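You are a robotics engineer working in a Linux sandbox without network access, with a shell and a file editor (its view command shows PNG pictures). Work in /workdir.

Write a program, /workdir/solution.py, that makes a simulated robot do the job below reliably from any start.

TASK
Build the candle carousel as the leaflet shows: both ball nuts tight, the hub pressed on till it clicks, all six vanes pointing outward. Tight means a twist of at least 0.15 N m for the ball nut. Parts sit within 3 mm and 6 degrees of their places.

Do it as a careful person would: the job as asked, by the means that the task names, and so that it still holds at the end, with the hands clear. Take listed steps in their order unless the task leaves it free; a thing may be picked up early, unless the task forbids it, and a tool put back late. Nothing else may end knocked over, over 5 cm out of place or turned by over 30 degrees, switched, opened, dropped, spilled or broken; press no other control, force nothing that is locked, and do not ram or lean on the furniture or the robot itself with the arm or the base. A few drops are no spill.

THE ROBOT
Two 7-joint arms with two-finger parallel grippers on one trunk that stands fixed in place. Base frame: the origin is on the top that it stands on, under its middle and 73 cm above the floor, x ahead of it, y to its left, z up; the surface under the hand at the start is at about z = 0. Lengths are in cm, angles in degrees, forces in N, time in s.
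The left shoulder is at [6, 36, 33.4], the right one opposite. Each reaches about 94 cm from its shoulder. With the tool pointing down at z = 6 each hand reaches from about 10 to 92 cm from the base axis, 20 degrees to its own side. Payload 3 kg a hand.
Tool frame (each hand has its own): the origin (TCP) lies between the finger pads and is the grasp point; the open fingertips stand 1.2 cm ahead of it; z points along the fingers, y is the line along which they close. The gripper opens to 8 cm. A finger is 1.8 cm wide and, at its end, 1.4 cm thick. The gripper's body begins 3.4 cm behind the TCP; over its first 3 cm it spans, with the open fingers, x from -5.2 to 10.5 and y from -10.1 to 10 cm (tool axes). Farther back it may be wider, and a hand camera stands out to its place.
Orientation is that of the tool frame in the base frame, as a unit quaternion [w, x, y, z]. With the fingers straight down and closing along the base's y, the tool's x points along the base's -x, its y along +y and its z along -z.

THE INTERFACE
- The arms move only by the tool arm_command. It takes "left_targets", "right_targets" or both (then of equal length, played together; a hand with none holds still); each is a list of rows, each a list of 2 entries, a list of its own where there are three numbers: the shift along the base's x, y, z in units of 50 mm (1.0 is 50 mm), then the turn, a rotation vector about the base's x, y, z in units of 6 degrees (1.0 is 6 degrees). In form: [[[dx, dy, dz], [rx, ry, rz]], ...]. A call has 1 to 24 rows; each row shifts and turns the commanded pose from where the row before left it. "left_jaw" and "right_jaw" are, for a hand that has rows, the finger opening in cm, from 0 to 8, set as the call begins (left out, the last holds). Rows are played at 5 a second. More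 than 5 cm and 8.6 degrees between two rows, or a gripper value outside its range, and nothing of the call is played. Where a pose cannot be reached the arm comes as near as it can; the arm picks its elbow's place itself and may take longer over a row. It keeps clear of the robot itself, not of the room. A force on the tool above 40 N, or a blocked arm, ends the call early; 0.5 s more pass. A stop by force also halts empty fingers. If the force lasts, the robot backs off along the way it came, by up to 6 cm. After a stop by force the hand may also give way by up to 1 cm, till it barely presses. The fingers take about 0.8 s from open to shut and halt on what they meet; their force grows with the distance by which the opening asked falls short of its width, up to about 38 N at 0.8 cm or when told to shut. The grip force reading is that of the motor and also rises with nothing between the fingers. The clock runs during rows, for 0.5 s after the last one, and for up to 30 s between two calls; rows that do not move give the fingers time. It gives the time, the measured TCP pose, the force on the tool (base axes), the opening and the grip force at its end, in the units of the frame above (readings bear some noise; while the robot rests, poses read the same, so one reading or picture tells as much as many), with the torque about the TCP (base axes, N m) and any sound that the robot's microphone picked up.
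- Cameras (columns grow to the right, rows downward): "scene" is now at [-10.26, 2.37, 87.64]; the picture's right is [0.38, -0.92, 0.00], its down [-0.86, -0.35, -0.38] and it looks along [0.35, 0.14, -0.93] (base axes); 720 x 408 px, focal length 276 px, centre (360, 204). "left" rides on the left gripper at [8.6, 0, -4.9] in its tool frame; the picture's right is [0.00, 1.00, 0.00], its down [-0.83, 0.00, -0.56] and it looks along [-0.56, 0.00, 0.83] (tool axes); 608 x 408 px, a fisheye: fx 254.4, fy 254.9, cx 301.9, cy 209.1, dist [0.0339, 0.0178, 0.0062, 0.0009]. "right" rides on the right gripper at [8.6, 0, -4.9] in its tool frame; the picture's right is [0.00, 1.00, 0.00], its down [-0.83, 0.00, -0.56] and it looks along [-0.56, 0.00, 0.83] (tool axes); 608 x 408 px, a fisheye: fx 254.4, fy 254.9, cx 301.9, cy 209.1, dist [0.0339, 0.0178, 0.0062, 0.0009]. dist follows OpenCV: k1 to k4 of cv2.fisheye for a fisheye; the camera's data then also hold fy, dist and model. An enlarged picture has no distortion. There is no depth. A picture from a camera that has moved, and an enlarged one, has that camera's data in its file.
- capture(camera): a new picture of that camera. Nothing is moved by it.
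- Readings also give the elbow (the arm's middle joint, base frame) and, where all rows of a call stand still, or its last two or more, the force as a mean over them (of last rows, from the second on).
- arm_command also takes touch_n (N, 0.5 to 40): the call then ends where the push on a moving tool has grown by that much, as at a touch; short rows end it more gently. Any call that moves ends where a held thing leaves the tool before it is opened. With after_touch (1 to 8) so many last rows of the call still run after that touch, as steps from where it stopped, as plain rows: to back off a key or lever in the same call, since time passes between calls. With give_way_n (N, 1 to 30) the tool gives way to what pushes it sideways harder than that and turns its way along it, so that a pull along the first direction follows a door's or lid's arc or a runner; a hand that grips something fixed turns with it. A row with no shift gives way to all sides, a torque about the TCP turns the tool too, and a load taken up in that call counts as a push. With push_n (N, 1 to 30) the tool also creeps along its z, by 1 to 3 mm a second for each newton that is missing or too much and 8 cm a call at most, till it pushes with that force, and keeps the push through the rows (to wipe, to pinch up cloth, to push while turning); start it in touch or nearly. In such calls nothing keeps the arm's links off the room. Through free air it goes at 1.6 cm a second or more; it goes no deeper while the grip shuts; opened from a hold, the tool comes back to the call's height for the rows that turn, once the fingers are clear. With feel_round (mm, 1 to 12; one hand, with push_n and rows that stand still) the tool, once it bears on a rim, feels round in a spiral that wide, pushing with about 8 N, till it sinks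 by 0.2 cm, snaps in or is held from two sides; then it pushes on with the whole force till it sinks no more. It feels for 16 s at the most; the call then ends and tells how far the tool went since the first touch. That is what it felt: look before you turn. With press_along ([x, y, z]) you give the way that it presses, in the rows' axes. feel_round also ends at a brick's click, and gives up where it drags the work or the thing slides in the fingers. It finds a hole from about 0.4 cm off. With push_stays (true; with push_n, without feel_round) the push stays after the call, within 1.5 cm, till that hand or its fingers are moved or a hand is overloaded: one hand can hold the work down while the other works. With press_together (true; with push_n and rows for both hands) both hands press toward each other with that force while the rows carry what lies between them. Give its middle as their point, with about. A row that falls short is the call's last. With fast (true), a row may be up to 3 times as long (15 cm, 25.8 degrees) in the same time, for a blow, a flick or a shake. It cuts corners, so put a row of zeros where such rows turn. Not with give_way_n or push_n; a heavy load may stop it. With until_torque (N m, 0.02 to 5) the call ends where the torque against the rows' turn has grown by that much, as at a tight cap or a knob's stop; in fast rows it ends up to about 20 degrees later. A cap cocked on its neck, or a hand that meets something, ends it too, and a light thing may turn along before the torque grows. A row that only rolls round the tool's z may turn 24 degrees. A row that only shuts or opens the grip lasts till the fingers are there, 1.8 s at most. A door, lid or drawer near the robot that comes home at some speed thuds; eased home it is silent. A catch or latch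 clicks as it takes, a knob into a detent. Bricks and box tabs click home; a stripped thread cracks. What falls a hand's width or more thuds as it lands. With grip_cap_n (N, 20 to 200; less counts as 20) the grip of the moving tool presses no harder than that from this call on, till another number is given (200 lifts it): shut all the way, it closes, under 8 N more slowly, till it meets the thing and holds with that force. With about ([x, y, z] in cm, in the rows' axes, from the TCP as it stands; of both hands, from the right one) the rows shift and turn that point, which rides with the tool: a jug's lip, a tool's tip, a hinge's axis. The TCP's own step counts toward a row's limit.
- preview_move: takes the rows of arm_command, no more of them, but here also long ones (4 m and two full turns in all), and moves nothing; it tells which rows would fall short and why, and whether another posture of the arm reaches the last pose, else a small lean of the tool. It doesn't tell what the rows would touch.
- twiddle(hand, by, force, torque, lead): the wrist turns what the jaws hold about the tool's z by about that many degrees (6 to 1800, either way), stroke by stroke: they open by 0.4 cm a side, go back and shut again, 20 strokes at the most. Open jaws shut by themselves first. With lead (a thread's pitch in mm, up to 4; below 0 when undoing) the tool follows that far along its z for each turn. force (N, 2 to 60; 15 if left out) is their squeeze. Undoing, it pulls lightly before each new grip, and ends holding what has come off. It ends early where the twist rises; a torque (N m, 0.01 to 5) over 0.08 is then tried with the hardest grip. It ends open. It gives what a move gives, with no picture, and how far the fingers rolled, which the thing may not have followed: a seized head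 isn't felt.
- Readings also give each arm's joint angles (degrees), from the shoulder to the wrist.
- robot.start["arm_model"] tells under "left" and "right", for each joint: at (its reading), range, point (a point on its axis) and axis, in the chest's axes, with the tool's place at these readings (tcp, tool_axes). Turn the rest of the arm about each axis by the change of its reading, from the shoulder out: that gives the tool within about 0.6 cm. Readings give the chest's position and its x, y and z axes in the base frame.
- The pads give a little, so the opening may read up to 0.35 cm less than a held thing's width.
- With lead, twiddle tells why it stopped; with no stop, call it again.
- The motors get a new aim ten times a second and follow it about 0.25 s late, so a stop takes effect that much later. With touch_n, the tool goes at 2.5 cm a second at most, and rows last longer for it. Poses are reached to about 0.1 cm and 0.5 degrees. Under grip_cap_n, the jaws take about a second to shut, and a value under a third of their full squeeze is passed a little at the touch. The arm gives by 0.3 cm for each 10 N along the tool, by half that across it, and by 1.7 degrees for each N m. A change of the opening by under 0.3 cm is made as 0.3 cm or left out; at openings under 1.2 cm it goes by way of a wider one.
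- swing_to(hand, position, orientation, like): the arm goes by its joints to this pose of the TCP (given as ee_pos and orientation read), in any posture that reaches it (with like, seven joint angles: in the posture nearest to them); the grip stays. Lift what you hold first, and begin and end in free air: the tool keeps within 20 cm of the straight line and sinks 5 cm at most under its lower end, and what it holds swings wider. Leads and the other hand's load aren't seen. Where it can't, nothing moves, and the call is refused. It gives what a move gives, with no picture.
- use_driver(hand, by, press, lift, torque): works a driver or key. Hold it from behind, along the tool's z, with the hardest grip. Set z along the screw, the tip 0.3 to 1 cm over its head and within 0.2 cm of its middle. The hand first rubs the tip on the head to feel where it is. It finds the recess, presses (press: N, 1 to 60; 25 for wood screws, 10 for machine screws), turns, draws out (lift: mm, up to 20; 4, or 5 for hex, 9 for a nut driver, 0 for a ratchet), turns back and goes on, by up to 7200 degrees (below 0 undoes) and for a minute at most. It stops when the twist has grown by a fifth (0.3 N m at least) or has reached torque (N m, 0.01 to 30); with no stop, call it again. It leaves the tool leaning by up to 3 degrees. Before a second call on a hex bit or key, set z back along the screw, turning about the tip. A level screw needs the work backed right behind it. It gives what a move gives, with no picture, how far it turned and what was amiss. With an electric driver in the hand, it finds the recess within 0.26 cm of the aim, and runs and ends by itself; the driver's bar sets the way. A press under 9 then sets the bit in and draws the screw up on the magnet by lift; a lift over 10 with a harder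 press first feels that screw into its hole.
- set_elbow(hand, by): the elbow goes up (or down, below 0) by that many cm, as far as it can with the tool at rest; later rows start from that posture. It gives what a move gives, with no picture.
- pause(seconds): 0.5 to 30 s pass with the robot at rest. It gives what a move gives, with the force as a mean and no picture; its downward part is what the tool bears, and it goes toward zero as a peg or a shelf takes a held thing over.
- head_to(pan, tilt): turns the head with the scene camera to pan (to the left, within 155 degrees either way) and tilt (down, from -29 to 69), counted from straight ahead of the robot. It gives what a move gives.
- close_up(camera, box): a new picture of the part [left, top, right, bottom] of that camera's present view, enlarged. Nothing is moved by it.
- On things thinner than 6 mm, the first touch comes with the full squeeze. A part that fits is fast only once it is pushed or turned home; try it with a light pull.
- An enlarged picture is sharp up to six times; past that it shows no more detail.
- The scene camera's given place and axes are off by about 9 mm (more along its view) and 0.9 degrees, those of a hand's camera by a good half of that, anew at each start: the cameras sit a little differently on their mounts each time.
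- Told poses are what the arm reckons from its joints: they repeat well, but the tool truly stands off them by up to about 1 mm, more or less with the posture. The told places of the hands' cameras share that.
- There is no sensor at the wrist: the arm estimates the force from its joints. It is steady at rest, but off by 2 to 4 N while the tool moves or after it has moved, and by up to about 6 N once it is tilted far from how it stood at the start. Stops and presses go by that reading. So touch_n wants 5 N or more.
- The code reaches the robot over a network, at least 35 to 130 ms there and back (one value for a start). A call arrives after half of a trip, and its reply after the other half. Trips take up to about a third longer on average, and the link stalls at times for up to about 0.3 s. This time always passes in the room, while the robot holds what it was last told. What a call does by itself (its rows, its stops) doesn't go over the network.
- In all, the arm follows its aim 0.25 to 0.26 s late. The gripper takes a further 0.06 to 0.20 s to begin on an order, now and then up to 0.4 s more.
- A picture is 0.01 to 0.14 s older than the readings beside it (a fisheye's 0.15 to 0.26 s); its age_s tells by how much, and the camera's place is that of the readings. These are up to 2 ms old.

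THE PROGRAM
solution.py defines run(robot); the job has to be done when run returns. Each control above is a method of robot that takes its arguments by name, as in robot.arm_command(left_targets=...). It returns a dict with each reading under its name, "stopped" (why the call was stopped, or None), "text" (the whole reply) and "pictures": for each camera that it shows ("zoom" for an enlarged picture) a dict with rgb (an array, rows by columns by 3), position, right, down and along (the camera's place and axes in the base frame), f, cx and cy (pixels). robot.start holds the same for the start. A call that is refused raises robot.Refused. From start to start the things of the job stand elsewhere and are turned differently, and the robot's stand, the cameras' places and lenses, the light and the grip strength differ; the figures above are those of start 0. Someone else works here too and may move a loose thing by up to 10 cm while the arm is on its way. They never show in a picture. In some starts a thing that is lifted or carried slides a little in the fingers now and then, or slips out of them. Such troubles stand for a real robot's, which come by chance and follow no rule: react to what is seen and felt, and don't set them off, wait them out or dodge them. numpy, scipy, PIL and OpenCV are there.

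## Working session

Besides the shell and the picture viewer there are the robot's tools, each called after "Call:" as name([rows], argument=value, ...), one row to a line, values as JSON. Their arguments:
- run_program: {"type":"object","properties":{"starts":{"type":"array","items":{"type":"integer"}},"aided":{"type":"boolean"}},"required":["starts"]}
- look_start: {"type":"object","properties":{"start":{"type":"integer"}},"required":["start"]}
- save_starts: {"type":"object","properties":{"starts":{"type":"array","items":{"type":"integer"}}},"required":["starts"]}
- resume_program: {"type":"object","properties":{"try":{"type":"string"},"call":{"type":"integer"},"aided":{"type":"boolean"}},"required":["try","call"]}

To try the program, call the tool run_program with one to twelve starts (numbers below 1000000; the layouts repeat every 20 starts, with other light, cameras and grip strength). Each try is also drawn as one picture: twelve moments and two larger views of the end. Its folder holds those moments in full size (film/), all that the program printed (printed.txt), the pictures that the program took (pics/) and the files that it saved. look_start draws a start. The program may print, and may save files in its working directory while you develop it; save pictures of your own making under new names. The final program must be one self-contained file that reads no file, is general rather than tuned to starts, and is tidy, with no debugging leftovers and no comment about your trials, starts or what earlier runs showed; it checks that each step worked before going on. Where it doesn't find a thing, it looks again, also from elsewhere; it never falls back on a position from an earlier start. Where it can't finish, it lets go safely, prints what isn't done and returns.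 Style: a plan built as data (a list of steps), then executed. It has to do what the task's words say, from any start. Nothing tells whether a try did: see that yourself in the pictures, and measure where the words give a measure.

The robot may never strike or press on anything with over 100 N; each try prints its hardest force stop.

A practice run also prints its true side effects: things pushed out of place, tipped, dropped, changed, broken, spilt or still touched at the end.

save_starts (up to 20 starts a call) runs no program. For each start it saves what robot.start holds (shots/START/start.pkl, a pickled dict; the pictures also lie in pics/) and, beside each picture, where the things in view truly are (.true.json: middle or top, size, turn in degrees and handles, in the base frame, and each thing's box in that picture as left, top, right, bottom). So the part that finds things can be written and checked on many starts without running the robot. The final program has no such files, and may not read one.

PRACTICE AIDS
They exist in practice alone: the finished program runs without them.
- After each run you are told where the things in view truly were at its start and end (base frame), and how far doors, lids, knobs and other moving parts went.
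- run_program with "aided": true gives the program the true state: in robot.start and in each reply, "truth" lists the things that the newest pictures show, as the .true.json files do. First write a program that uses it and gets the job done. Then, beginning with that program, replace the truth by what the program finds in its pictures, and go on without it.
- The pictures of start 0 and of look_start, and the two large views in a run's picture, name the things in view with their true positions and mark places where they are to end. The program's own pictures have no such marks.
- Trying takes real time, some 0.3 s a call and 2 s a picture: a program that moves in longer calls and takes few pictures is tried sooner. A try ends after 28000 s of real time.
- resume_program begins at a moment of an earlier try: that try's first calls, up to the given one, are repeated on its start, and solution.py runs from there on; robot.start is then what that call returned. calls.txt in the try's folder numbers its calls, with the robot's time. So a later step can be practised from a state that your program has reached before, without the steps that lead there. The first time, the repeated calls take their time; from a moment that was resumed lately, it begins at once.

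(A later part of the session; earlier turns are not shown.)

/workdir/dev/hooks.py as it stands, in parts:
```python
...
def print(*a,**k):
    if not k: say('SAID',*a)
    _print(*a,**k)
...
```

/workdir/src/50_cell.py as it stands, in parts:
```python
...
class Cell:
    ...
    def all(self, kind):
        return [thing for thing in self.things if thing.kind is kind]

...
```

```bash
cd /workdir && grep -B3 -A3 "held thing left" runs/028_start3/log.txt | cut -c1-200; echo; grep -B4 -A6 "held thing left" runs/046_start21/log.txt | cut -c1-200; echo;  grep -B6 -A12 "held thing left" runs/046_start26/log.txt | cut -c1-200 | head -30; ls runs/046_start26 runs/051_start88; cat runs/046_start26/printed.txt
```

```text
  #470 arm_c l 2 {'left_jaw': 0.0} t 716.1 [32.41 13.6  15.71] F [ 0.8 -1.  -0.1] g 2.37  
  #471 arm_c l 3 {'until_torque': 0.2} t 717.7 [32.41 13.65 15.68] F [ 3.  -0.7 -0.8] g 2.39  
  #472 arm_c l 1  t 718.5 [32.4  13.59 15.68] F [ 1.3 -2.  -0.7] g 2.41  
  #473 arm_c l 11  t 719.9 [32.39 13.62 15.6 ] F [1.  2.7 0.9] g 0.0 in row 5 (left hand): the held thing left the tool; the commanded pose i 
  #474 arm_c l 2 {'left_jaw': 3.2} t 721.3 [32.4  13.63 15.59] F [ 0.5  0.  -0.1] g 3.21  
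  #475 arm_c l 8  t 724.0 [32.28 13.51 15.63] F [-3.2 -5.   0.3] g 3.21  
  #476 arm_c l 2  t 725.1 [32.33 13.52 15.63] F [-5.9 -5.2  0.6] g 3.16  

  #279 arm_c r 3  t 527.1 [33.93  0.1  25.32] F [2.  0.1 1.9] g 2.55  
  #280 arm_c r 3  t 528.3 [33.93  0.11 25.3 ] F [2.4 0.1 1.7] g 2.55  
  #281 arm_c r 8 {'touch_n': 7} t 530.5 [33.95  0.09 24.61] F [3.5 0.2 3.3] g 2.55  
  #282 arm_c r 24 {'touch_n': 10} t 535.9 [34.    0.09 18.56] F [0.  0.7 3.5] g 2.55  
  #283 arm_c r 23 {'touch_n': 10} t 540.8 [34.04  0.08 13.72] F [1.  1.8 1.9] g 0.55 in row 21 (right hand): the held thing left the tool; the commanded pose 
  #284 arm_c r 15 {'touch_n': 10} t 542.5 [34.03  0.07 13.72] F [0.6 0.3 2.6] g 0.55 in row 5 (right hand): the force on the tool changed by as much as was a 
  #285 arm_c r 15 {'touch_n': 14} t 544.5 [34.02  0.07 13.72] F [0.5 0.2 2.8] g 0.55 in row 7 (right hand): the force on the tool changed by as much as was a 
  #286 arm_c r 15 {'touch_n': 18} t 546.8 [34.02  0.05 13.72] F [ 0.4 -0.1  2.2] g 0.55 in row 9 (right hand): the force on the tool changed by as much as was a 
TROUBLE the pillar stopped 1.4 cm short of its seat
STATE r1 call 286 real 1144
  #288 arm_c r 2 {'right_jaw': 3.98} t 549.8 [34.02  0.05 13.71] F [1.2 0.7 1.5] g 3.96  

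  fit turntable [44, 43] m 0.9 [42.49 -2.91  0.4 ] d [ 0.   -0.03  0.01] [-0.   0.  -0.3] lean 0.15
  #208 arm_c r 3  t 307.3 [42.54 -2.86 16.71] F [-0.2  0.7  1. ] g 3.03  
  #209 arm_c r 2 {'right_jaw': 0.0} t 308.8 [42.54 -2.87 16.71] F [-0.5  0.5  0.9] g 0.56  
  #210 arm_c r 6  t 310.6 [42.52 -2.91 20.94] F [-0.5 -0.6 -1.9] g 0.56  
  fit turntable [45] m 0.88 [42.46 -2.77  4.63] d [-0.04  0.11 -0.  ] [-0.   0.1  0.3] lean 0.15
  fit turntable [45] m 0.87 [42.45 -2.77  4.63] d [-0.04  0.11 -0.  ] [-0.   0.1  0.3] lean 0.18
  #212 swing r 0  t 313.2 [40.91  7.08 28.87] F [ 0.2 -0.1  0.1] g 0.0 (right hand): the held thing left the tool; the commanded pose is now th 
TROUBLE the right arm was stopped (right hand): the held thing left the tool; the commanded pose is now the measured one
STATE r2 call 212 real 539
  #214 arm_c r 2 {'right_jaw': 3.0} t 316.3 [40.99  6.91 28.74] F [-0.8  0.1  0.7] g 3.0  
  #215 swing r 0  t 319.3 [41.78  1.64 31.49] F [ 0.6  1.2 -0.6] g 3.0  
  #216 swing r 0  t 322.2 [41.06 -2.75 35.37] F [ 0.3  1.1 -0.2] g 3.0  
  #219 swing r 0  t 325.5 [41.7  -4.03 35.42] F [-1.1  1.7  0.6] g 3.0  
  fit foot [46, 47] m 0.78 [34.05 16.81 -0.02] d [-0.29 -0.1   0.06] [ 0.1 -0.  -0. ] lean 0.2
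  fit tree [47, 46] m 0.61 [ 39.04 -18.09   0.33] d [-0.13  0.08 -0.03] [-0. -0.  0.] lean 0.07
  fit tree [47, 46] m 0.76 [ 39.03 -12.68   0.31] d [-0.12 -0.1  -0.03] [-0. -0. -0.] lean 0.04
  fit hub [47] m 0.89 [ 57.22 -11.31   0.07] d [-0.12 -0.06  0.  ] [-0. -0.  0.] lean 0.03
  fit pillar [46, 47] m 0.78 [30.64 -2.21  0.02] d [-0.16 -0.09  0.02] [-0.  0. -0.] lean 0.08
  fit pillar [46, 47] m 0.72 [28.6  -9.65 -0.01] d [-0.14 -0.13  0.  ] [-0.  0.  0.] lean 0.06
  fit ball nut [47, 46] m 0.9 [ 43.92 -16.99  -0.08] d [-0.09 -0.02 -0.06] [-0. -0.  0.] lean 0.02
runs/046_start26:
calls.txt
film
film.png
fits.pkl
log.txt
pics
printed.txt
shots.pkl
solution.py
state_0.pkl
state_1.pkl
state_2.pkl
state_3.pkl
state_4.pkl
state_f4.pkl
state_r1.pkl
state_r2.pkl
state_r3.pkl
state_r4.pkl
state_r5.pkl
state_r6.pkl
state_r7.pkl
truth.pkl

runs/051_start88:
calls.txt
film
film.png
fits.pkl
log.txt
pics
printed.txt
shots.pkl
solution.py
state_0.pkl
state_1.pkl
state_10.pkl
state_11.pkl
state_12.pkl
state_13.pkl
state_14.pkl
state_15.pkl
state_16.pkl
state_17.pkl
state_18.pkl
state_19.pkl
state_2.pkl
state_3.pkl
state_4.pkl
state_5.pkl
state_6.pkl
state_7.pkl
state_8.pkl
state_9.pkl
state_r1.pkl
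state_r2.pkl
state_r3.pkl
state_r4.pkl
the tealight is not where it was; trying again
the right arm was stopped (right hand): the held thing left the tool; the commanded pose is now the measured one; trying again
the turntable is not where it was; trying again
the fingers missed the turntable; trying again
the fingers missed the turntable; trying again
the turntable is not where it was; trying again
the turntable is not where it was; trying again
FAILED 4 the turntable did not get to its place
```

View /workdir/start0/pics/000_scene.png

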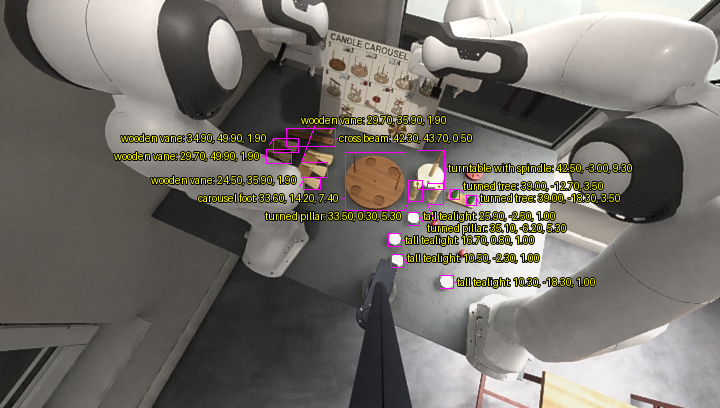

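```bash
cd /workdir && grep -B7 -A12 "TROUBLE the foot is not" runs/047_start38/log.txt | cut -c1-190 | head -40; echo; grep -B8 -A3 "TROUBLE the vane did not come up" runs/051_start81/log.txt | cut -c1-260; echo; grep -B9 -A3 "TROUBLE the left hand met" runs/051_start98/log.txt | cut -c1-300
```

```text
  #915 arm_c l 1  t 1417.6 [29.69 42.73  7.05] F [-0.2 -1.2  1.4] g 2.01   
  #916 arm_c l 9 {'touch_n': 8} t 1420.1 [29.64 42.8   3.78] F [-0.1 -1.3  2.4] g 2.01   
  fit vane [141, 140] m 0.62 [29.65 44.11  0.46] d [-0.03  0.04 -0.02] [0.2 0.5 0.1] lean 0.86
  #918 arm_c l 3  t 1421.6 [29.75 42.78  3.57] F [-0.7 -0.9  2.1] g 2.01   
  #919 arm_c l 3  t 1422.8 [29.69 42.85  3.58] F [-0.7 -0.6  2.2] g 2.01   
  #920 arm_c l 2 {'left_jaw': 0.0} t 1424.2 [29.69 42.85  3.57] F [-0.9 -0.5  2.1] g 0.72   
  #921 arm_c l 5  t 1425.1 [29.7  42.88  3.63] F [-1.2 -1.2  1.9] g 0.72 in row 2 (left hand): the arm was blocked (arm near the robot's body); t  
SAID the vane did not come up; trying again
TROUBLE the vane did not come up
STATE r3 call 921 real 3015
  #924 arm_c l 1  t 1428.1 [29.67 42.84  5.63] F [-1.2 -1.8  1.6] g 0.72   
  #925 preview left hand would fall short: row 1 (row 1: joint 5, 6 at its end (1 is at the shoulder); short by 4.0 cm and 0.0 degrees; no clear posture reaches the last pose from here; it does with the tool turned by [0.0, 14.0, 4.0] degrees about the base ax

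  #261 swing l 0  t 375.9 [41.69  7.6  40.45] F [-4.  -0.3  2. ] g 2.38   
  #262 swing l 0  t 377.8 [32.01 12.81 27.92] F [-1.8 -0.2 -0.3] g 2.38   
  #263 swing l 0  t 379.3 [28.77 11.49 17.3 ] F [-1.1  0.1  0.5] g 2.38   
  REFUSED swing_to it found no way there; nothing moved [118.   6. -51. 170. -94.  50.  -7.] [108.1, -19.8, -41.6, 168.9, -89.6, 66.1, -24.2]
  REFUSED swing_to it found no way there; nothing moved [113.  -7. -46. 169. -92.  58. -16.] [108.1, -19.8, -41.6, 168.9, -89.6, 66.1, -24.2]
  #265 arm_c l 5 {'touch_n': 12} t 382.5 [27.65 13.59 12.15] F [-2.3  0.8  1.4] g 2.38   
  REFUSED swing_to it found no way there; nothing moved [118.   6. -51. 170. -94.  50.  -7.] [106.2, -6.1, -39.2, 169.3, -91.3, 57.4, -15.6]
  #267 arm_c l 5 {'touch_n': 12} t 384.0 [27.64 14.23 11.39] F [-1.8  0.3 -0.7] g 2.38 in row 2 (left hand): the arm was blocked (arm near the robot's body); t  
SAID the left hand met something; trying again
TROUBLE the left hand met something
STATE r1 call 267 real 752
  #270 arm_c l 1  t 386.3 [27.63 14.23 11.38] F [-1.3 -0.3  0.6] g 2.38 in row 1 (left hand): the arm was blocked (arm near the robot's body); t  
  #271 preview left hand would fall short: row 1 (row 1: the arm would meet the robot's body; short by 3.9 cm and 0.0 degrees; another posture of the arm reaches the last pose)
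```

```bash
cd /workdir && cat src/*.py > /tmp/all.py && python3 - <<'E'
import ast,re
s=open('/tmp/all.py').read(); t=ast.parse(s)
names=set()
for n in ast.walk(t):
    if isinstance(n,(ast.FunctionDef,ast.ClassDef)): names.add(n.name)
    if isinstance(n,ast.Name) and isinstance(n.ctx,ast.Store): names.add(n.id)
    if isinstance(n,ast.Attribute) and isinstance(n.ctx,ast.Store): names.add(n.attr)
    if isinstance(n,ast.arg): names.add(n.arg)
for n in sorted(names):
    if len(re.findall(r'\b'+re.escape(n)+r'\b',s))<2 and not n.startswith('__'): print('unused',n)
L=s.split('\n'); print(sum(len(l)>120 for l in L),'over 120;',sum(len(l)>125 for l in L),'over 125; max',max(map(len,L)))
E
python3 -m pyflakes /tmp/all.py 2>&1 | head -3; python3 --version
```

```text
unused run
29 over 120; 7 over 125; max 131
python3.13: No module named pyflakes
Python 3.13.15
```

```bash
cd /workdir && grep -n -B7 -A10 "SAID the foot is not" runs/047_start38/log.txt | cut -c1-190 | head -40; grep -h "near the robot's body" runs/0{47,50,51}*/log.txt | wc -l; grep -l "near the robot's body" runs/0{47,50,51}*/log.txt; grep -n "WAY tree" runs/051_start98/log.txt runs/050_start78/log.txt runs/047_start38/log.txt runs/051_start96/log.txt| cut -c1-250
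```

```text
559-  #522 arm_c l 3  t 826.9 [33.07  6.02 15.66] F [0.8 1.  0.6] g 3.83  
560-  #523 arm_c l 2  t 827.9 [33.07  6.02 15.65] F [1.2 0.1 2. ] g 3.83  
561-  #524 arm_c l 2 {'left_jaw': 0.0} t 829.0 [33.09  6.02 15.66] F [2.2 0.3 2.2] g 2.38  
562-  #525 arm_c l 9  t 831.4 [33.11  5.96 15.68] F [-0.3 -1.6  5.8] g 2.4  
563-  #526 arm_c l 2 {'left_jaw': 3.8} t 832.7 [33.1   5.98 15.65] F [ 1.1 -1.4  2.5] g 3.8  
564-  #527 arm_c l 5  t 834.3 [33.04  6.   20.12] F [1.1 0.7 0.8] g 3.8  
565-  fit foot [90] m 0.26 [34.4  13.56 -0.03] d [-1.06  0.13 -0.03] [-0.  -0.1 -1.7] lean 0.07
566:SAID the foot is not where it was; trying again
567-  #529 swing l 0  t 837.8 [44.49 21.03 37.01] F [ 1.4 -1.4 -0.1] g 3.8  
568-  #530 swing l 0  t 840.7 [39.   39.   54.03] F [0.4 0.4 2.6] g 3.8  
569-  #532 swing r 0  t 844.2 [ 46.19 -14.09  47.39] F [ 0.4  0.1 -0.4] g 3.17  
570-  #533 swing r 0  t 846.6 [34.18 13.39 35.34] F [-1.2  0.  -1.3] g 3.17  
571-  #536 swing r 0  t 850.5 [34.85 12.23 35.33] F [-2.   1.2 -0.3] g 3.17  
572-  fit foot [91, 92] m 0.19 [35.37 13.38  0.01] d [-0.09 -0.06  0.01] [-0.   0.  -0.5] lean 0.01
573-  found [('foot', 33.4, 13.8, 0.1, -93, 0)]
574-  found [('ball nut', 32.8, -16.6, -0.0, 0, 0)]
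575-WAY ball nut [ 32.83 -16.61  -0.01] left tilt 0.0 yaws -45 42 cost 1.22 0.0 0.94 [ 63.  33.   0. 117.   0.  29.  18.] [-20. -42.  58. 167.  48.  50.  36.] cpu 1.06
576-WAY ball nut [ 32.83 -16.61  -0.01] left tilt 0.0 yaws -45 42 cost 1.22 0.0 0.94 [ 63.  33.   0. 117.   0.  29.  18.] [-20. -42.  58. 167.  48.  50.  36.] cpu 1.04
4
runs/051_start81/log.txt
runs/051_start98/log.txt
runs/051_start98/log.txt:231:WAY tree [ 38.93 -18.25   0.36] left tilt -55 yaws -15 -16 cost 2.04 0.69 1.1 [ 46.  69.   6.  47.  24. 110.  34.] [ 29.  30.   1. 121.  11.  83.   7.] cpu 3.74
runs/051_start98/log.txt:269:WAY tree [ 38.92 -12.67   0.34] left tilt -55 yaws -60 -166 cost 2.33 0.52 1.41 [ 57.  69.  -1.  45.  -2. 121.  -3.] [115.  11. -51. 164. -94.  46. -10.] cpu 3.53
runs/047_start38/log.txt:219:WAY tree [ 38.98 -18.34   0.36] left tilt -55 yaws -15 -16 cost 2.0 0.68 1.07 [ 46.  70.   6.  46.  25. 110.  34.] [ 29.  30.   1. 121.  11.  83.   7.] cpu 3.56
runs/047_start38/log.txt:256:WAY tree [ 38.95 -12.7    0.34] left tilt -55 yaws -60 -166 cost 2.32 0.52 1.4 [ 57.  70.  -1.  45.  -2. 121.  -3.] [115.  11. -50. 164. -94.  46. -10.] cpu 3.43
runs/051_start96/log.txt:218:WAY tree [ 38.86 -28.2    0.4 ] right tilt -55 yaws -75 -5 cost 2.3 0.95 0.78 [-12.  12.   4. 151.  57.  62.  18.] [ 40.  36.   5. 112.  37.  78.  27.] cpu 1.9
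runs/051_start96/log.txt:256:WAY tree [ 38.92 -22.72   0.35] right tilt -55 yaws -60 175 cost 4.32 2.24 1.65 [ -3.  15.   4. 146.  52.  65.  19.] [ 91.  22. -11. 138. -78.  53. -26.] cpu 5.38
```

```bash
cd /workdir && sed -n '/TROUBLE the vane did not come up/,$p' runs/051_start81/log.txt | cut -c1-170 | head -40; grep -c REFUSED runs/051*/log.txt
```

```text
TROUBLE the vane did not come up
STATE r3 call 921 real 3015
  #924 arm_c l 1  t 1428.1 [29.67 42.84  5.63] F [-1.2 -1.8  1.6] g 0.72   
  #925 preview left hand would fall short: row 1 (row 1: joint 5, 6 at its end (1 is at the shoulder); short by 4.0 cm and 0.0 degrees; no clear posture reaches the last 
  #927 arm_c l 5  t 1430.0 [29.67 42.88 15.5 ] F [-0.7 -0.6  1.1] g 0.72   
  #928 swing l 0  t 1433.0 [34.33 46.69 21.79] F [-3.1 -1.5  0.6] g 0.72   
  #929 swing l 0  t 1435.2 [58.51 36.08 20.42] F [-4.7 -2.   0.4] g 0.72   
  #930 swing l 0  t 1437.8 [58.02 27.08 29.57] F [-2.3 -1.9  1.8] g 0.72   
  #931 swing l 0  t 1440.0 [32.67  7.85 48.33] F [ 1.7 -1.5  1.8] g 0.72   
  #932 swing l 0  t 1441.3 [32.7   7.84 35.41] F [ 2.1 -0.1  3.9] g 0.72   
  #935 swing l 0  t 1444.6 [33.35  8.82 35.41] F [-1.3 -1.7  1.2] g 0.72   
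  fit ? [142, 143] m 0.71 [33.89  7.79 -0.05] d [-0.06  0.05  0.04] [ 0.  -0.  -0.2] lean 0.02
  #938 swing l 0  t 1452.0 [34.66 10.78 28.05] F [ 1.5 -0.2  2.9] g 0.72   
  #940 arm_c l 4 {'touch_n': 12} t 1455.5 [34.64 10.75 24.1 ] F [ 1.5 -0.1  2.1] g 0.72   
  #942 arm_c l 4  t 1457.1 [36.1  10.82 24.09] F [-0.3  0.1  1.3] g 0.72   
  fit vane [144] m 0.77 [35.77  9.59 20.96] d [-0.   -0.03 -0.01] [ 0.2  0.3 -0. ] lean 0.4
  fit vane [144] m 0.82 [35.79  9.67 20.87] d [ 0.02  0.06 -0.1 ] [ 0.7  0.2 -0. ] lean 0.59
  fit ? [144] m 0.84 [33.96  7.84 -0.06] d [ 0.07  0.06 -0.06] [-0.1  0.  -0.1] lean 0.08
  fit foot [144] m 0.76 [33.96  7.85 -0.08] d [-0.    0.01 -0.02] [ 0.  -0.   0.6] lean 0.07
  fit ? [144] m 0.66 [33.96  7.84 17.11] d [ 0.   -0.03 -0.01] [-0.  -0.1 -0.1] lean 0.13
  #944 arm_c l 2 {'touch_n': 10} t 1461.0 [34.71 10.77 23.5 ] F [1.3 0.5 1.6] g 0.72   
  #945 arm_c l 5 {'touch_n': 10} t 1462.7 [34.68 10.83 22.43] F [1.  0.2 1.5] g 0.72   
  fit vane [145] m 0.77 [34.4   9.61 19.29] d [-0.01  0.01  0.  ] [-0.   0.1  0. ] lean 0.35
  fit vane [145] m 0.77 [34.4   9.61 19.29] d [-0.01  0.01 -0.  ] [-0.   0.2  0. ] lean 0.32
  fit ? [145, 144] m 0.64 [33.96  7.84 17.12] d [-0.  0.  0.] [-0. -0. -0.] lean 0.16
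  #947 arm_c l 3  t 1465.7 [34.68 10.82 22.23] F [0.3 0.3 0.8] g 0.72   
  #948 arm_c l 3  t 1466.9 [34.68 10.83 22.23] F [0.4 0.3 0.7] g 0.72   
  #949 arm_c l 3  t 1468.1 [34.72 10.83 22.28] F [0.8 1.2 0.9] g 0.72   
  #950 arm_c l 9 {'touch_n': 7} t 1470.0 [34.79 10.84 22.16] F [0.9 0.4 2.3] g 0.72 in row 6 (left hand): the force on the tool changed by as much as was as  
  #951 arm_c l 3 {'push_n': 8, 'feel_round': 3, 'press_along': [0, 0, -1]} t 1479.9 [34.56 10.76 20.64] F [1.5 0.5 2.2] g 0.72 in row 3 (left hand): it sank and bears aga
  #952 arm_c l 3 {'touch_n': 10} t 1481.2 [34.64 10.73 20.65] F [0.6 1.  6.8] g 0.72   
  #953 arm_c l 2 {'left_jaw': 1.58} t 1482.8 [34.63 10.73 20.65] F [1.4 0.6 1.3] g 1.62   
  #954 arm_c l 5  t 1484.4 [34.56 10.76 23.9 ] F [2.2 1.2 0.2] g 1.62   
  fit vane [146] m 0.59 [34.31  9.45 17.42] d [ 0.03 -0.06  0.03] [-0.2  0.1  0.6] lean 0.32
  fit vane [146] m 0.67 [34.29  9.39 17.51] d [ 0.02 -0.13 -0.91] [-0.6  0.1  0.6] lean 0.69
STATE 19 call 955 real 3150
  #956 arm_c l 2 {'left_jaw': 2.42} t 1486.2 [34.56 10.75 23.89] F [2.2 1.1 0.1] g 2.43   
  #958 arm_c l 2  t 1487.3 [34.54 10.71 27.97] F [1.2 1.7 0.4] g 2.43   
  #959 swing l 0  t 1490.8 [39.02 39.03 53.99] F [ 0.3 -1.8  0.2] g 2.43   
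SAID the carousel is built
runs/051_start80/log.txt:4
runs/051_start81/log.txt:6
runs/051_start83/log.txt:4
runs/051_start84/log.txt:2
runs/051_start85/log.txt:3
runs/051_start88/log.txt:6
runs/051_start90/log.txt:5
runs/051_start94/log.txt:5
runs/051_start96/log.txt:4
runs/051_start97/log.txt:3
runs/051_start98/log.txt:9
runs/051_start99/log.txt:0
```

```bash
cd /workdir && awk 'length>120 {print FILENAME":"FNR": "$0}' src/*.py; cat tools/sub.py; cat tools/b.sh
```

```text
src/10_kit.py:242: BLADE = [(2.61, -0.78), (8.03, -1.73), (8.5, -1.55), (8.77, -1.06), (8.77, 1.06), (8.5, 1.55), (8.03, 1.73), (2.61, 0.78)]
src/10_kit.py:281: RACK_SLOT = Kind("rack slot", 0, "tan", 0.5, Shape([], [block((-0.63, 0.63), (-0.28, 0.28), (VANE_TAB - 1, VANE_TAB))], 0.1),
src/10_kit.py:283: HOLDER_HOLE = Kind("holder's hole", 0, "tan", 0.5, Shape([], [bore(0, 0, TREE_PEG, 0.52)], 0.1), 0, [standing(0.4, TREE_PEG)])
src/20_vision.py:120:     return (contrast((a - b) / 2, a[..., 0]) * np.maximum(across - lengthwise, 0) / (across + lengthwise + 1e-6)).mean(-1)
src/25_find.py:104:                     sighting = fit(views, kind.shape, frame, resting(frame, 0.6, swing, stance.lift, stance.lean), known)
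src/25_find.py:109:         """Up to so many things of a kind, apart from the known ones, that show at least that share of their usual merit."""
src/25_find.py:118:         patches = cv2.morphologyEx((self.flat("tan", STAND_HEIGHT) > 0.55).astype(np.uint8), cv2.MORPH_OPEN, np.ones((3, 3)))
src/27_cal.py:20:             return np.concatenate([(view.project(place(frame, points)) - pixels).ravel() for view, points, pixels in seen])
src/40_arm.py:70:     balls += [(wrist + (axes[:, 4] * back - axes[:, 5] * aside) * chain.outward, radius) for back, aside, radius in FOREARM]
src/40_arm.py:185:             rows.append([((goal[:3, 3] - now[:3, 3]) / 5).tolist(), (turn_vector(goal[:3, :3] @ now[:3, :3].T) / 6).tolist()])
src/40_arm.py:203:         return self.play([[[0.0, 0.0, 0.0], (self.tool[:3, 2] * angle / count / 6).tolist()]] * count + [STILL], **options)
src/40_arm.py:213:         ends = np.array([self.chain.low[6] + 20, self.chain.high[6] - 20]) - (self.joints if joints is None else joints)[6]
src/40_arm.py:276:             from_ends = norm(tips[:, None] - end_tools[:, :3, 3]) + 0.1 * angle_between(tools[:, None, :3, 0], end_tools[:, :3, 0])
src/40_arm.py:351:         """Goes to a posture and comes to rest there: in short swings, but straight and slowly where there is little room."""
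src/50_cell.py:27:         return any(sound in line for line in self.reading["text"].splitlines() if line.startswith("heard") for sound in sounds)
src/50_cell.py:89:         sighting = plainest(fit(views, thing.kind.shape, start, freedom, self.near(thing)) for start in starts or [thing.frame])
src/50_cell.py:199:         spots = [(x, y, 0), (x, y, -60 * arm.outward), (26, -28, 70), (46, -22, 0), (20, 2, 40), (42, 10, 0), (34, 42, -40)]
src/50_cell.py:214:                     self.things += survey.find(kind, kind.count - len(self.all(kind)), [t for t in self.things if t.kind.count],
src/50_cell.py:225:         """Forgets a loose thing that no longer shows where it was; the foot is sought anew, with all that it carries."""
src/60_work.py:133:             found = stations(arm, self.cell.space(arm, [thing], parked=True), [thing.footing() @ hold for hold in holds],
src/60_work.py:169:                 (self.cell.space(arm, [way.thing], parked=True), way.pick.joints, way.put.joints, way.grasp.width, load)]
src/60_work.py:177:         """How the other hand can hold the carousel, clear of the room that the working hand turns in: (grasp, station)."""
src/60_work.py:206:         spots = [upright((x, y, 0), yaw) for x in range(22, 48, 3) for y in range(-30, 46, 3) for yaw in range(0, 360, 30)]
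src/60_work.py:238:         ways = self.ways_from(step, arm, way.grasp, [(way.thing, inverse(arm.grip), Station(arm.tool, arm.tool, arm.joints, 0))])
src/65_build.py:108:             shown.append(1 - hidden.mean() - 0.08 * norm(tool[:3, 3] - arm.tool[:3, 3]) - (gap < min(gaps[0], 1.2) - 0.1))
src/65_build.py:117:         view, spin = self.arm.look(place(self.mouth(), thing.kind.shape.cloud) if reach < 2 else None), thing.kind.repeat > 0
src/65_build.py:285:         """Takes a fresh grip on the nut with the tool at that point, after winding back if the wrist is near its end."""
src/65_build.py:305:         arm.move_exactly(upright(np.r_[self.seat()[:2, 3], self.thing.position[2]], yaw_of(arm.tool @ inverse(hold))) @ hold)
src/65_build.py:314:             yaw, stroke = yaw_of(arm.tool), min(arm.roll_range()[1], max(LEAST_TURNS - self.turns, 0) * 360 + SHORT_STROKE)
def sub(path, old, new):
    path=path if path.startswith('/') else '/workdir/'+path
    s=open(path).read()
    assert s.count(old)==1, (path, s.count(old), old)
    open(path,'w').write(s.replace(old,new))
def cut(path, first, after, new):
    """replace from `first` up to (not including) `after`"""
    path=path if path.startswith('/') else '/workdir/'+path
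    s=open(path).read(); a=s.index(first); b=s.index(after,a) if after else len(s)
    open(path,'w').write(s[:a]+new+s[b:])
#!/bin/bash
# usage: b.sh experiment.py [run state]
cd /workdir; cat src/*.py dev/hooks.py $1 > solution.py
if [ -n "$2" ]; then python3 - "$2" "$3" <<'PY'
import sys,glob,base64,zlib,pickle
f=glob.glob(f'/workdir/runs/{sys.argv[1]}*/state_{sys.argv[2]}.pkl')[0]; b=open(f,'rb').read()
open('/workdir/solution.py','a').write(f"\nSTATE={base64.b64encode(zlib.compress(b))!r}\n"); print(f,'call',pickle.loads(b)['ncall'])
PY
fi
python3 -m py_compile solution.py; date
```

```bash
cd /workdir && ls runs/046_start26/film | tail -4; python3 - <<'E'
from PIL import Image
import glob
f=sorted(glob.glob('/workdir/runs/046_start26/film/*'))[-1]
im=Image.open(f); print(f,im.size); im.thumbnail((900,900)); im.save('/tmp/a.png')
E
```

```text
08_276s.png
09_344s.png
10_403s.png
11_476s.png
/workdir/runs/046_start26/film/11_476s.png (640, 400)
```

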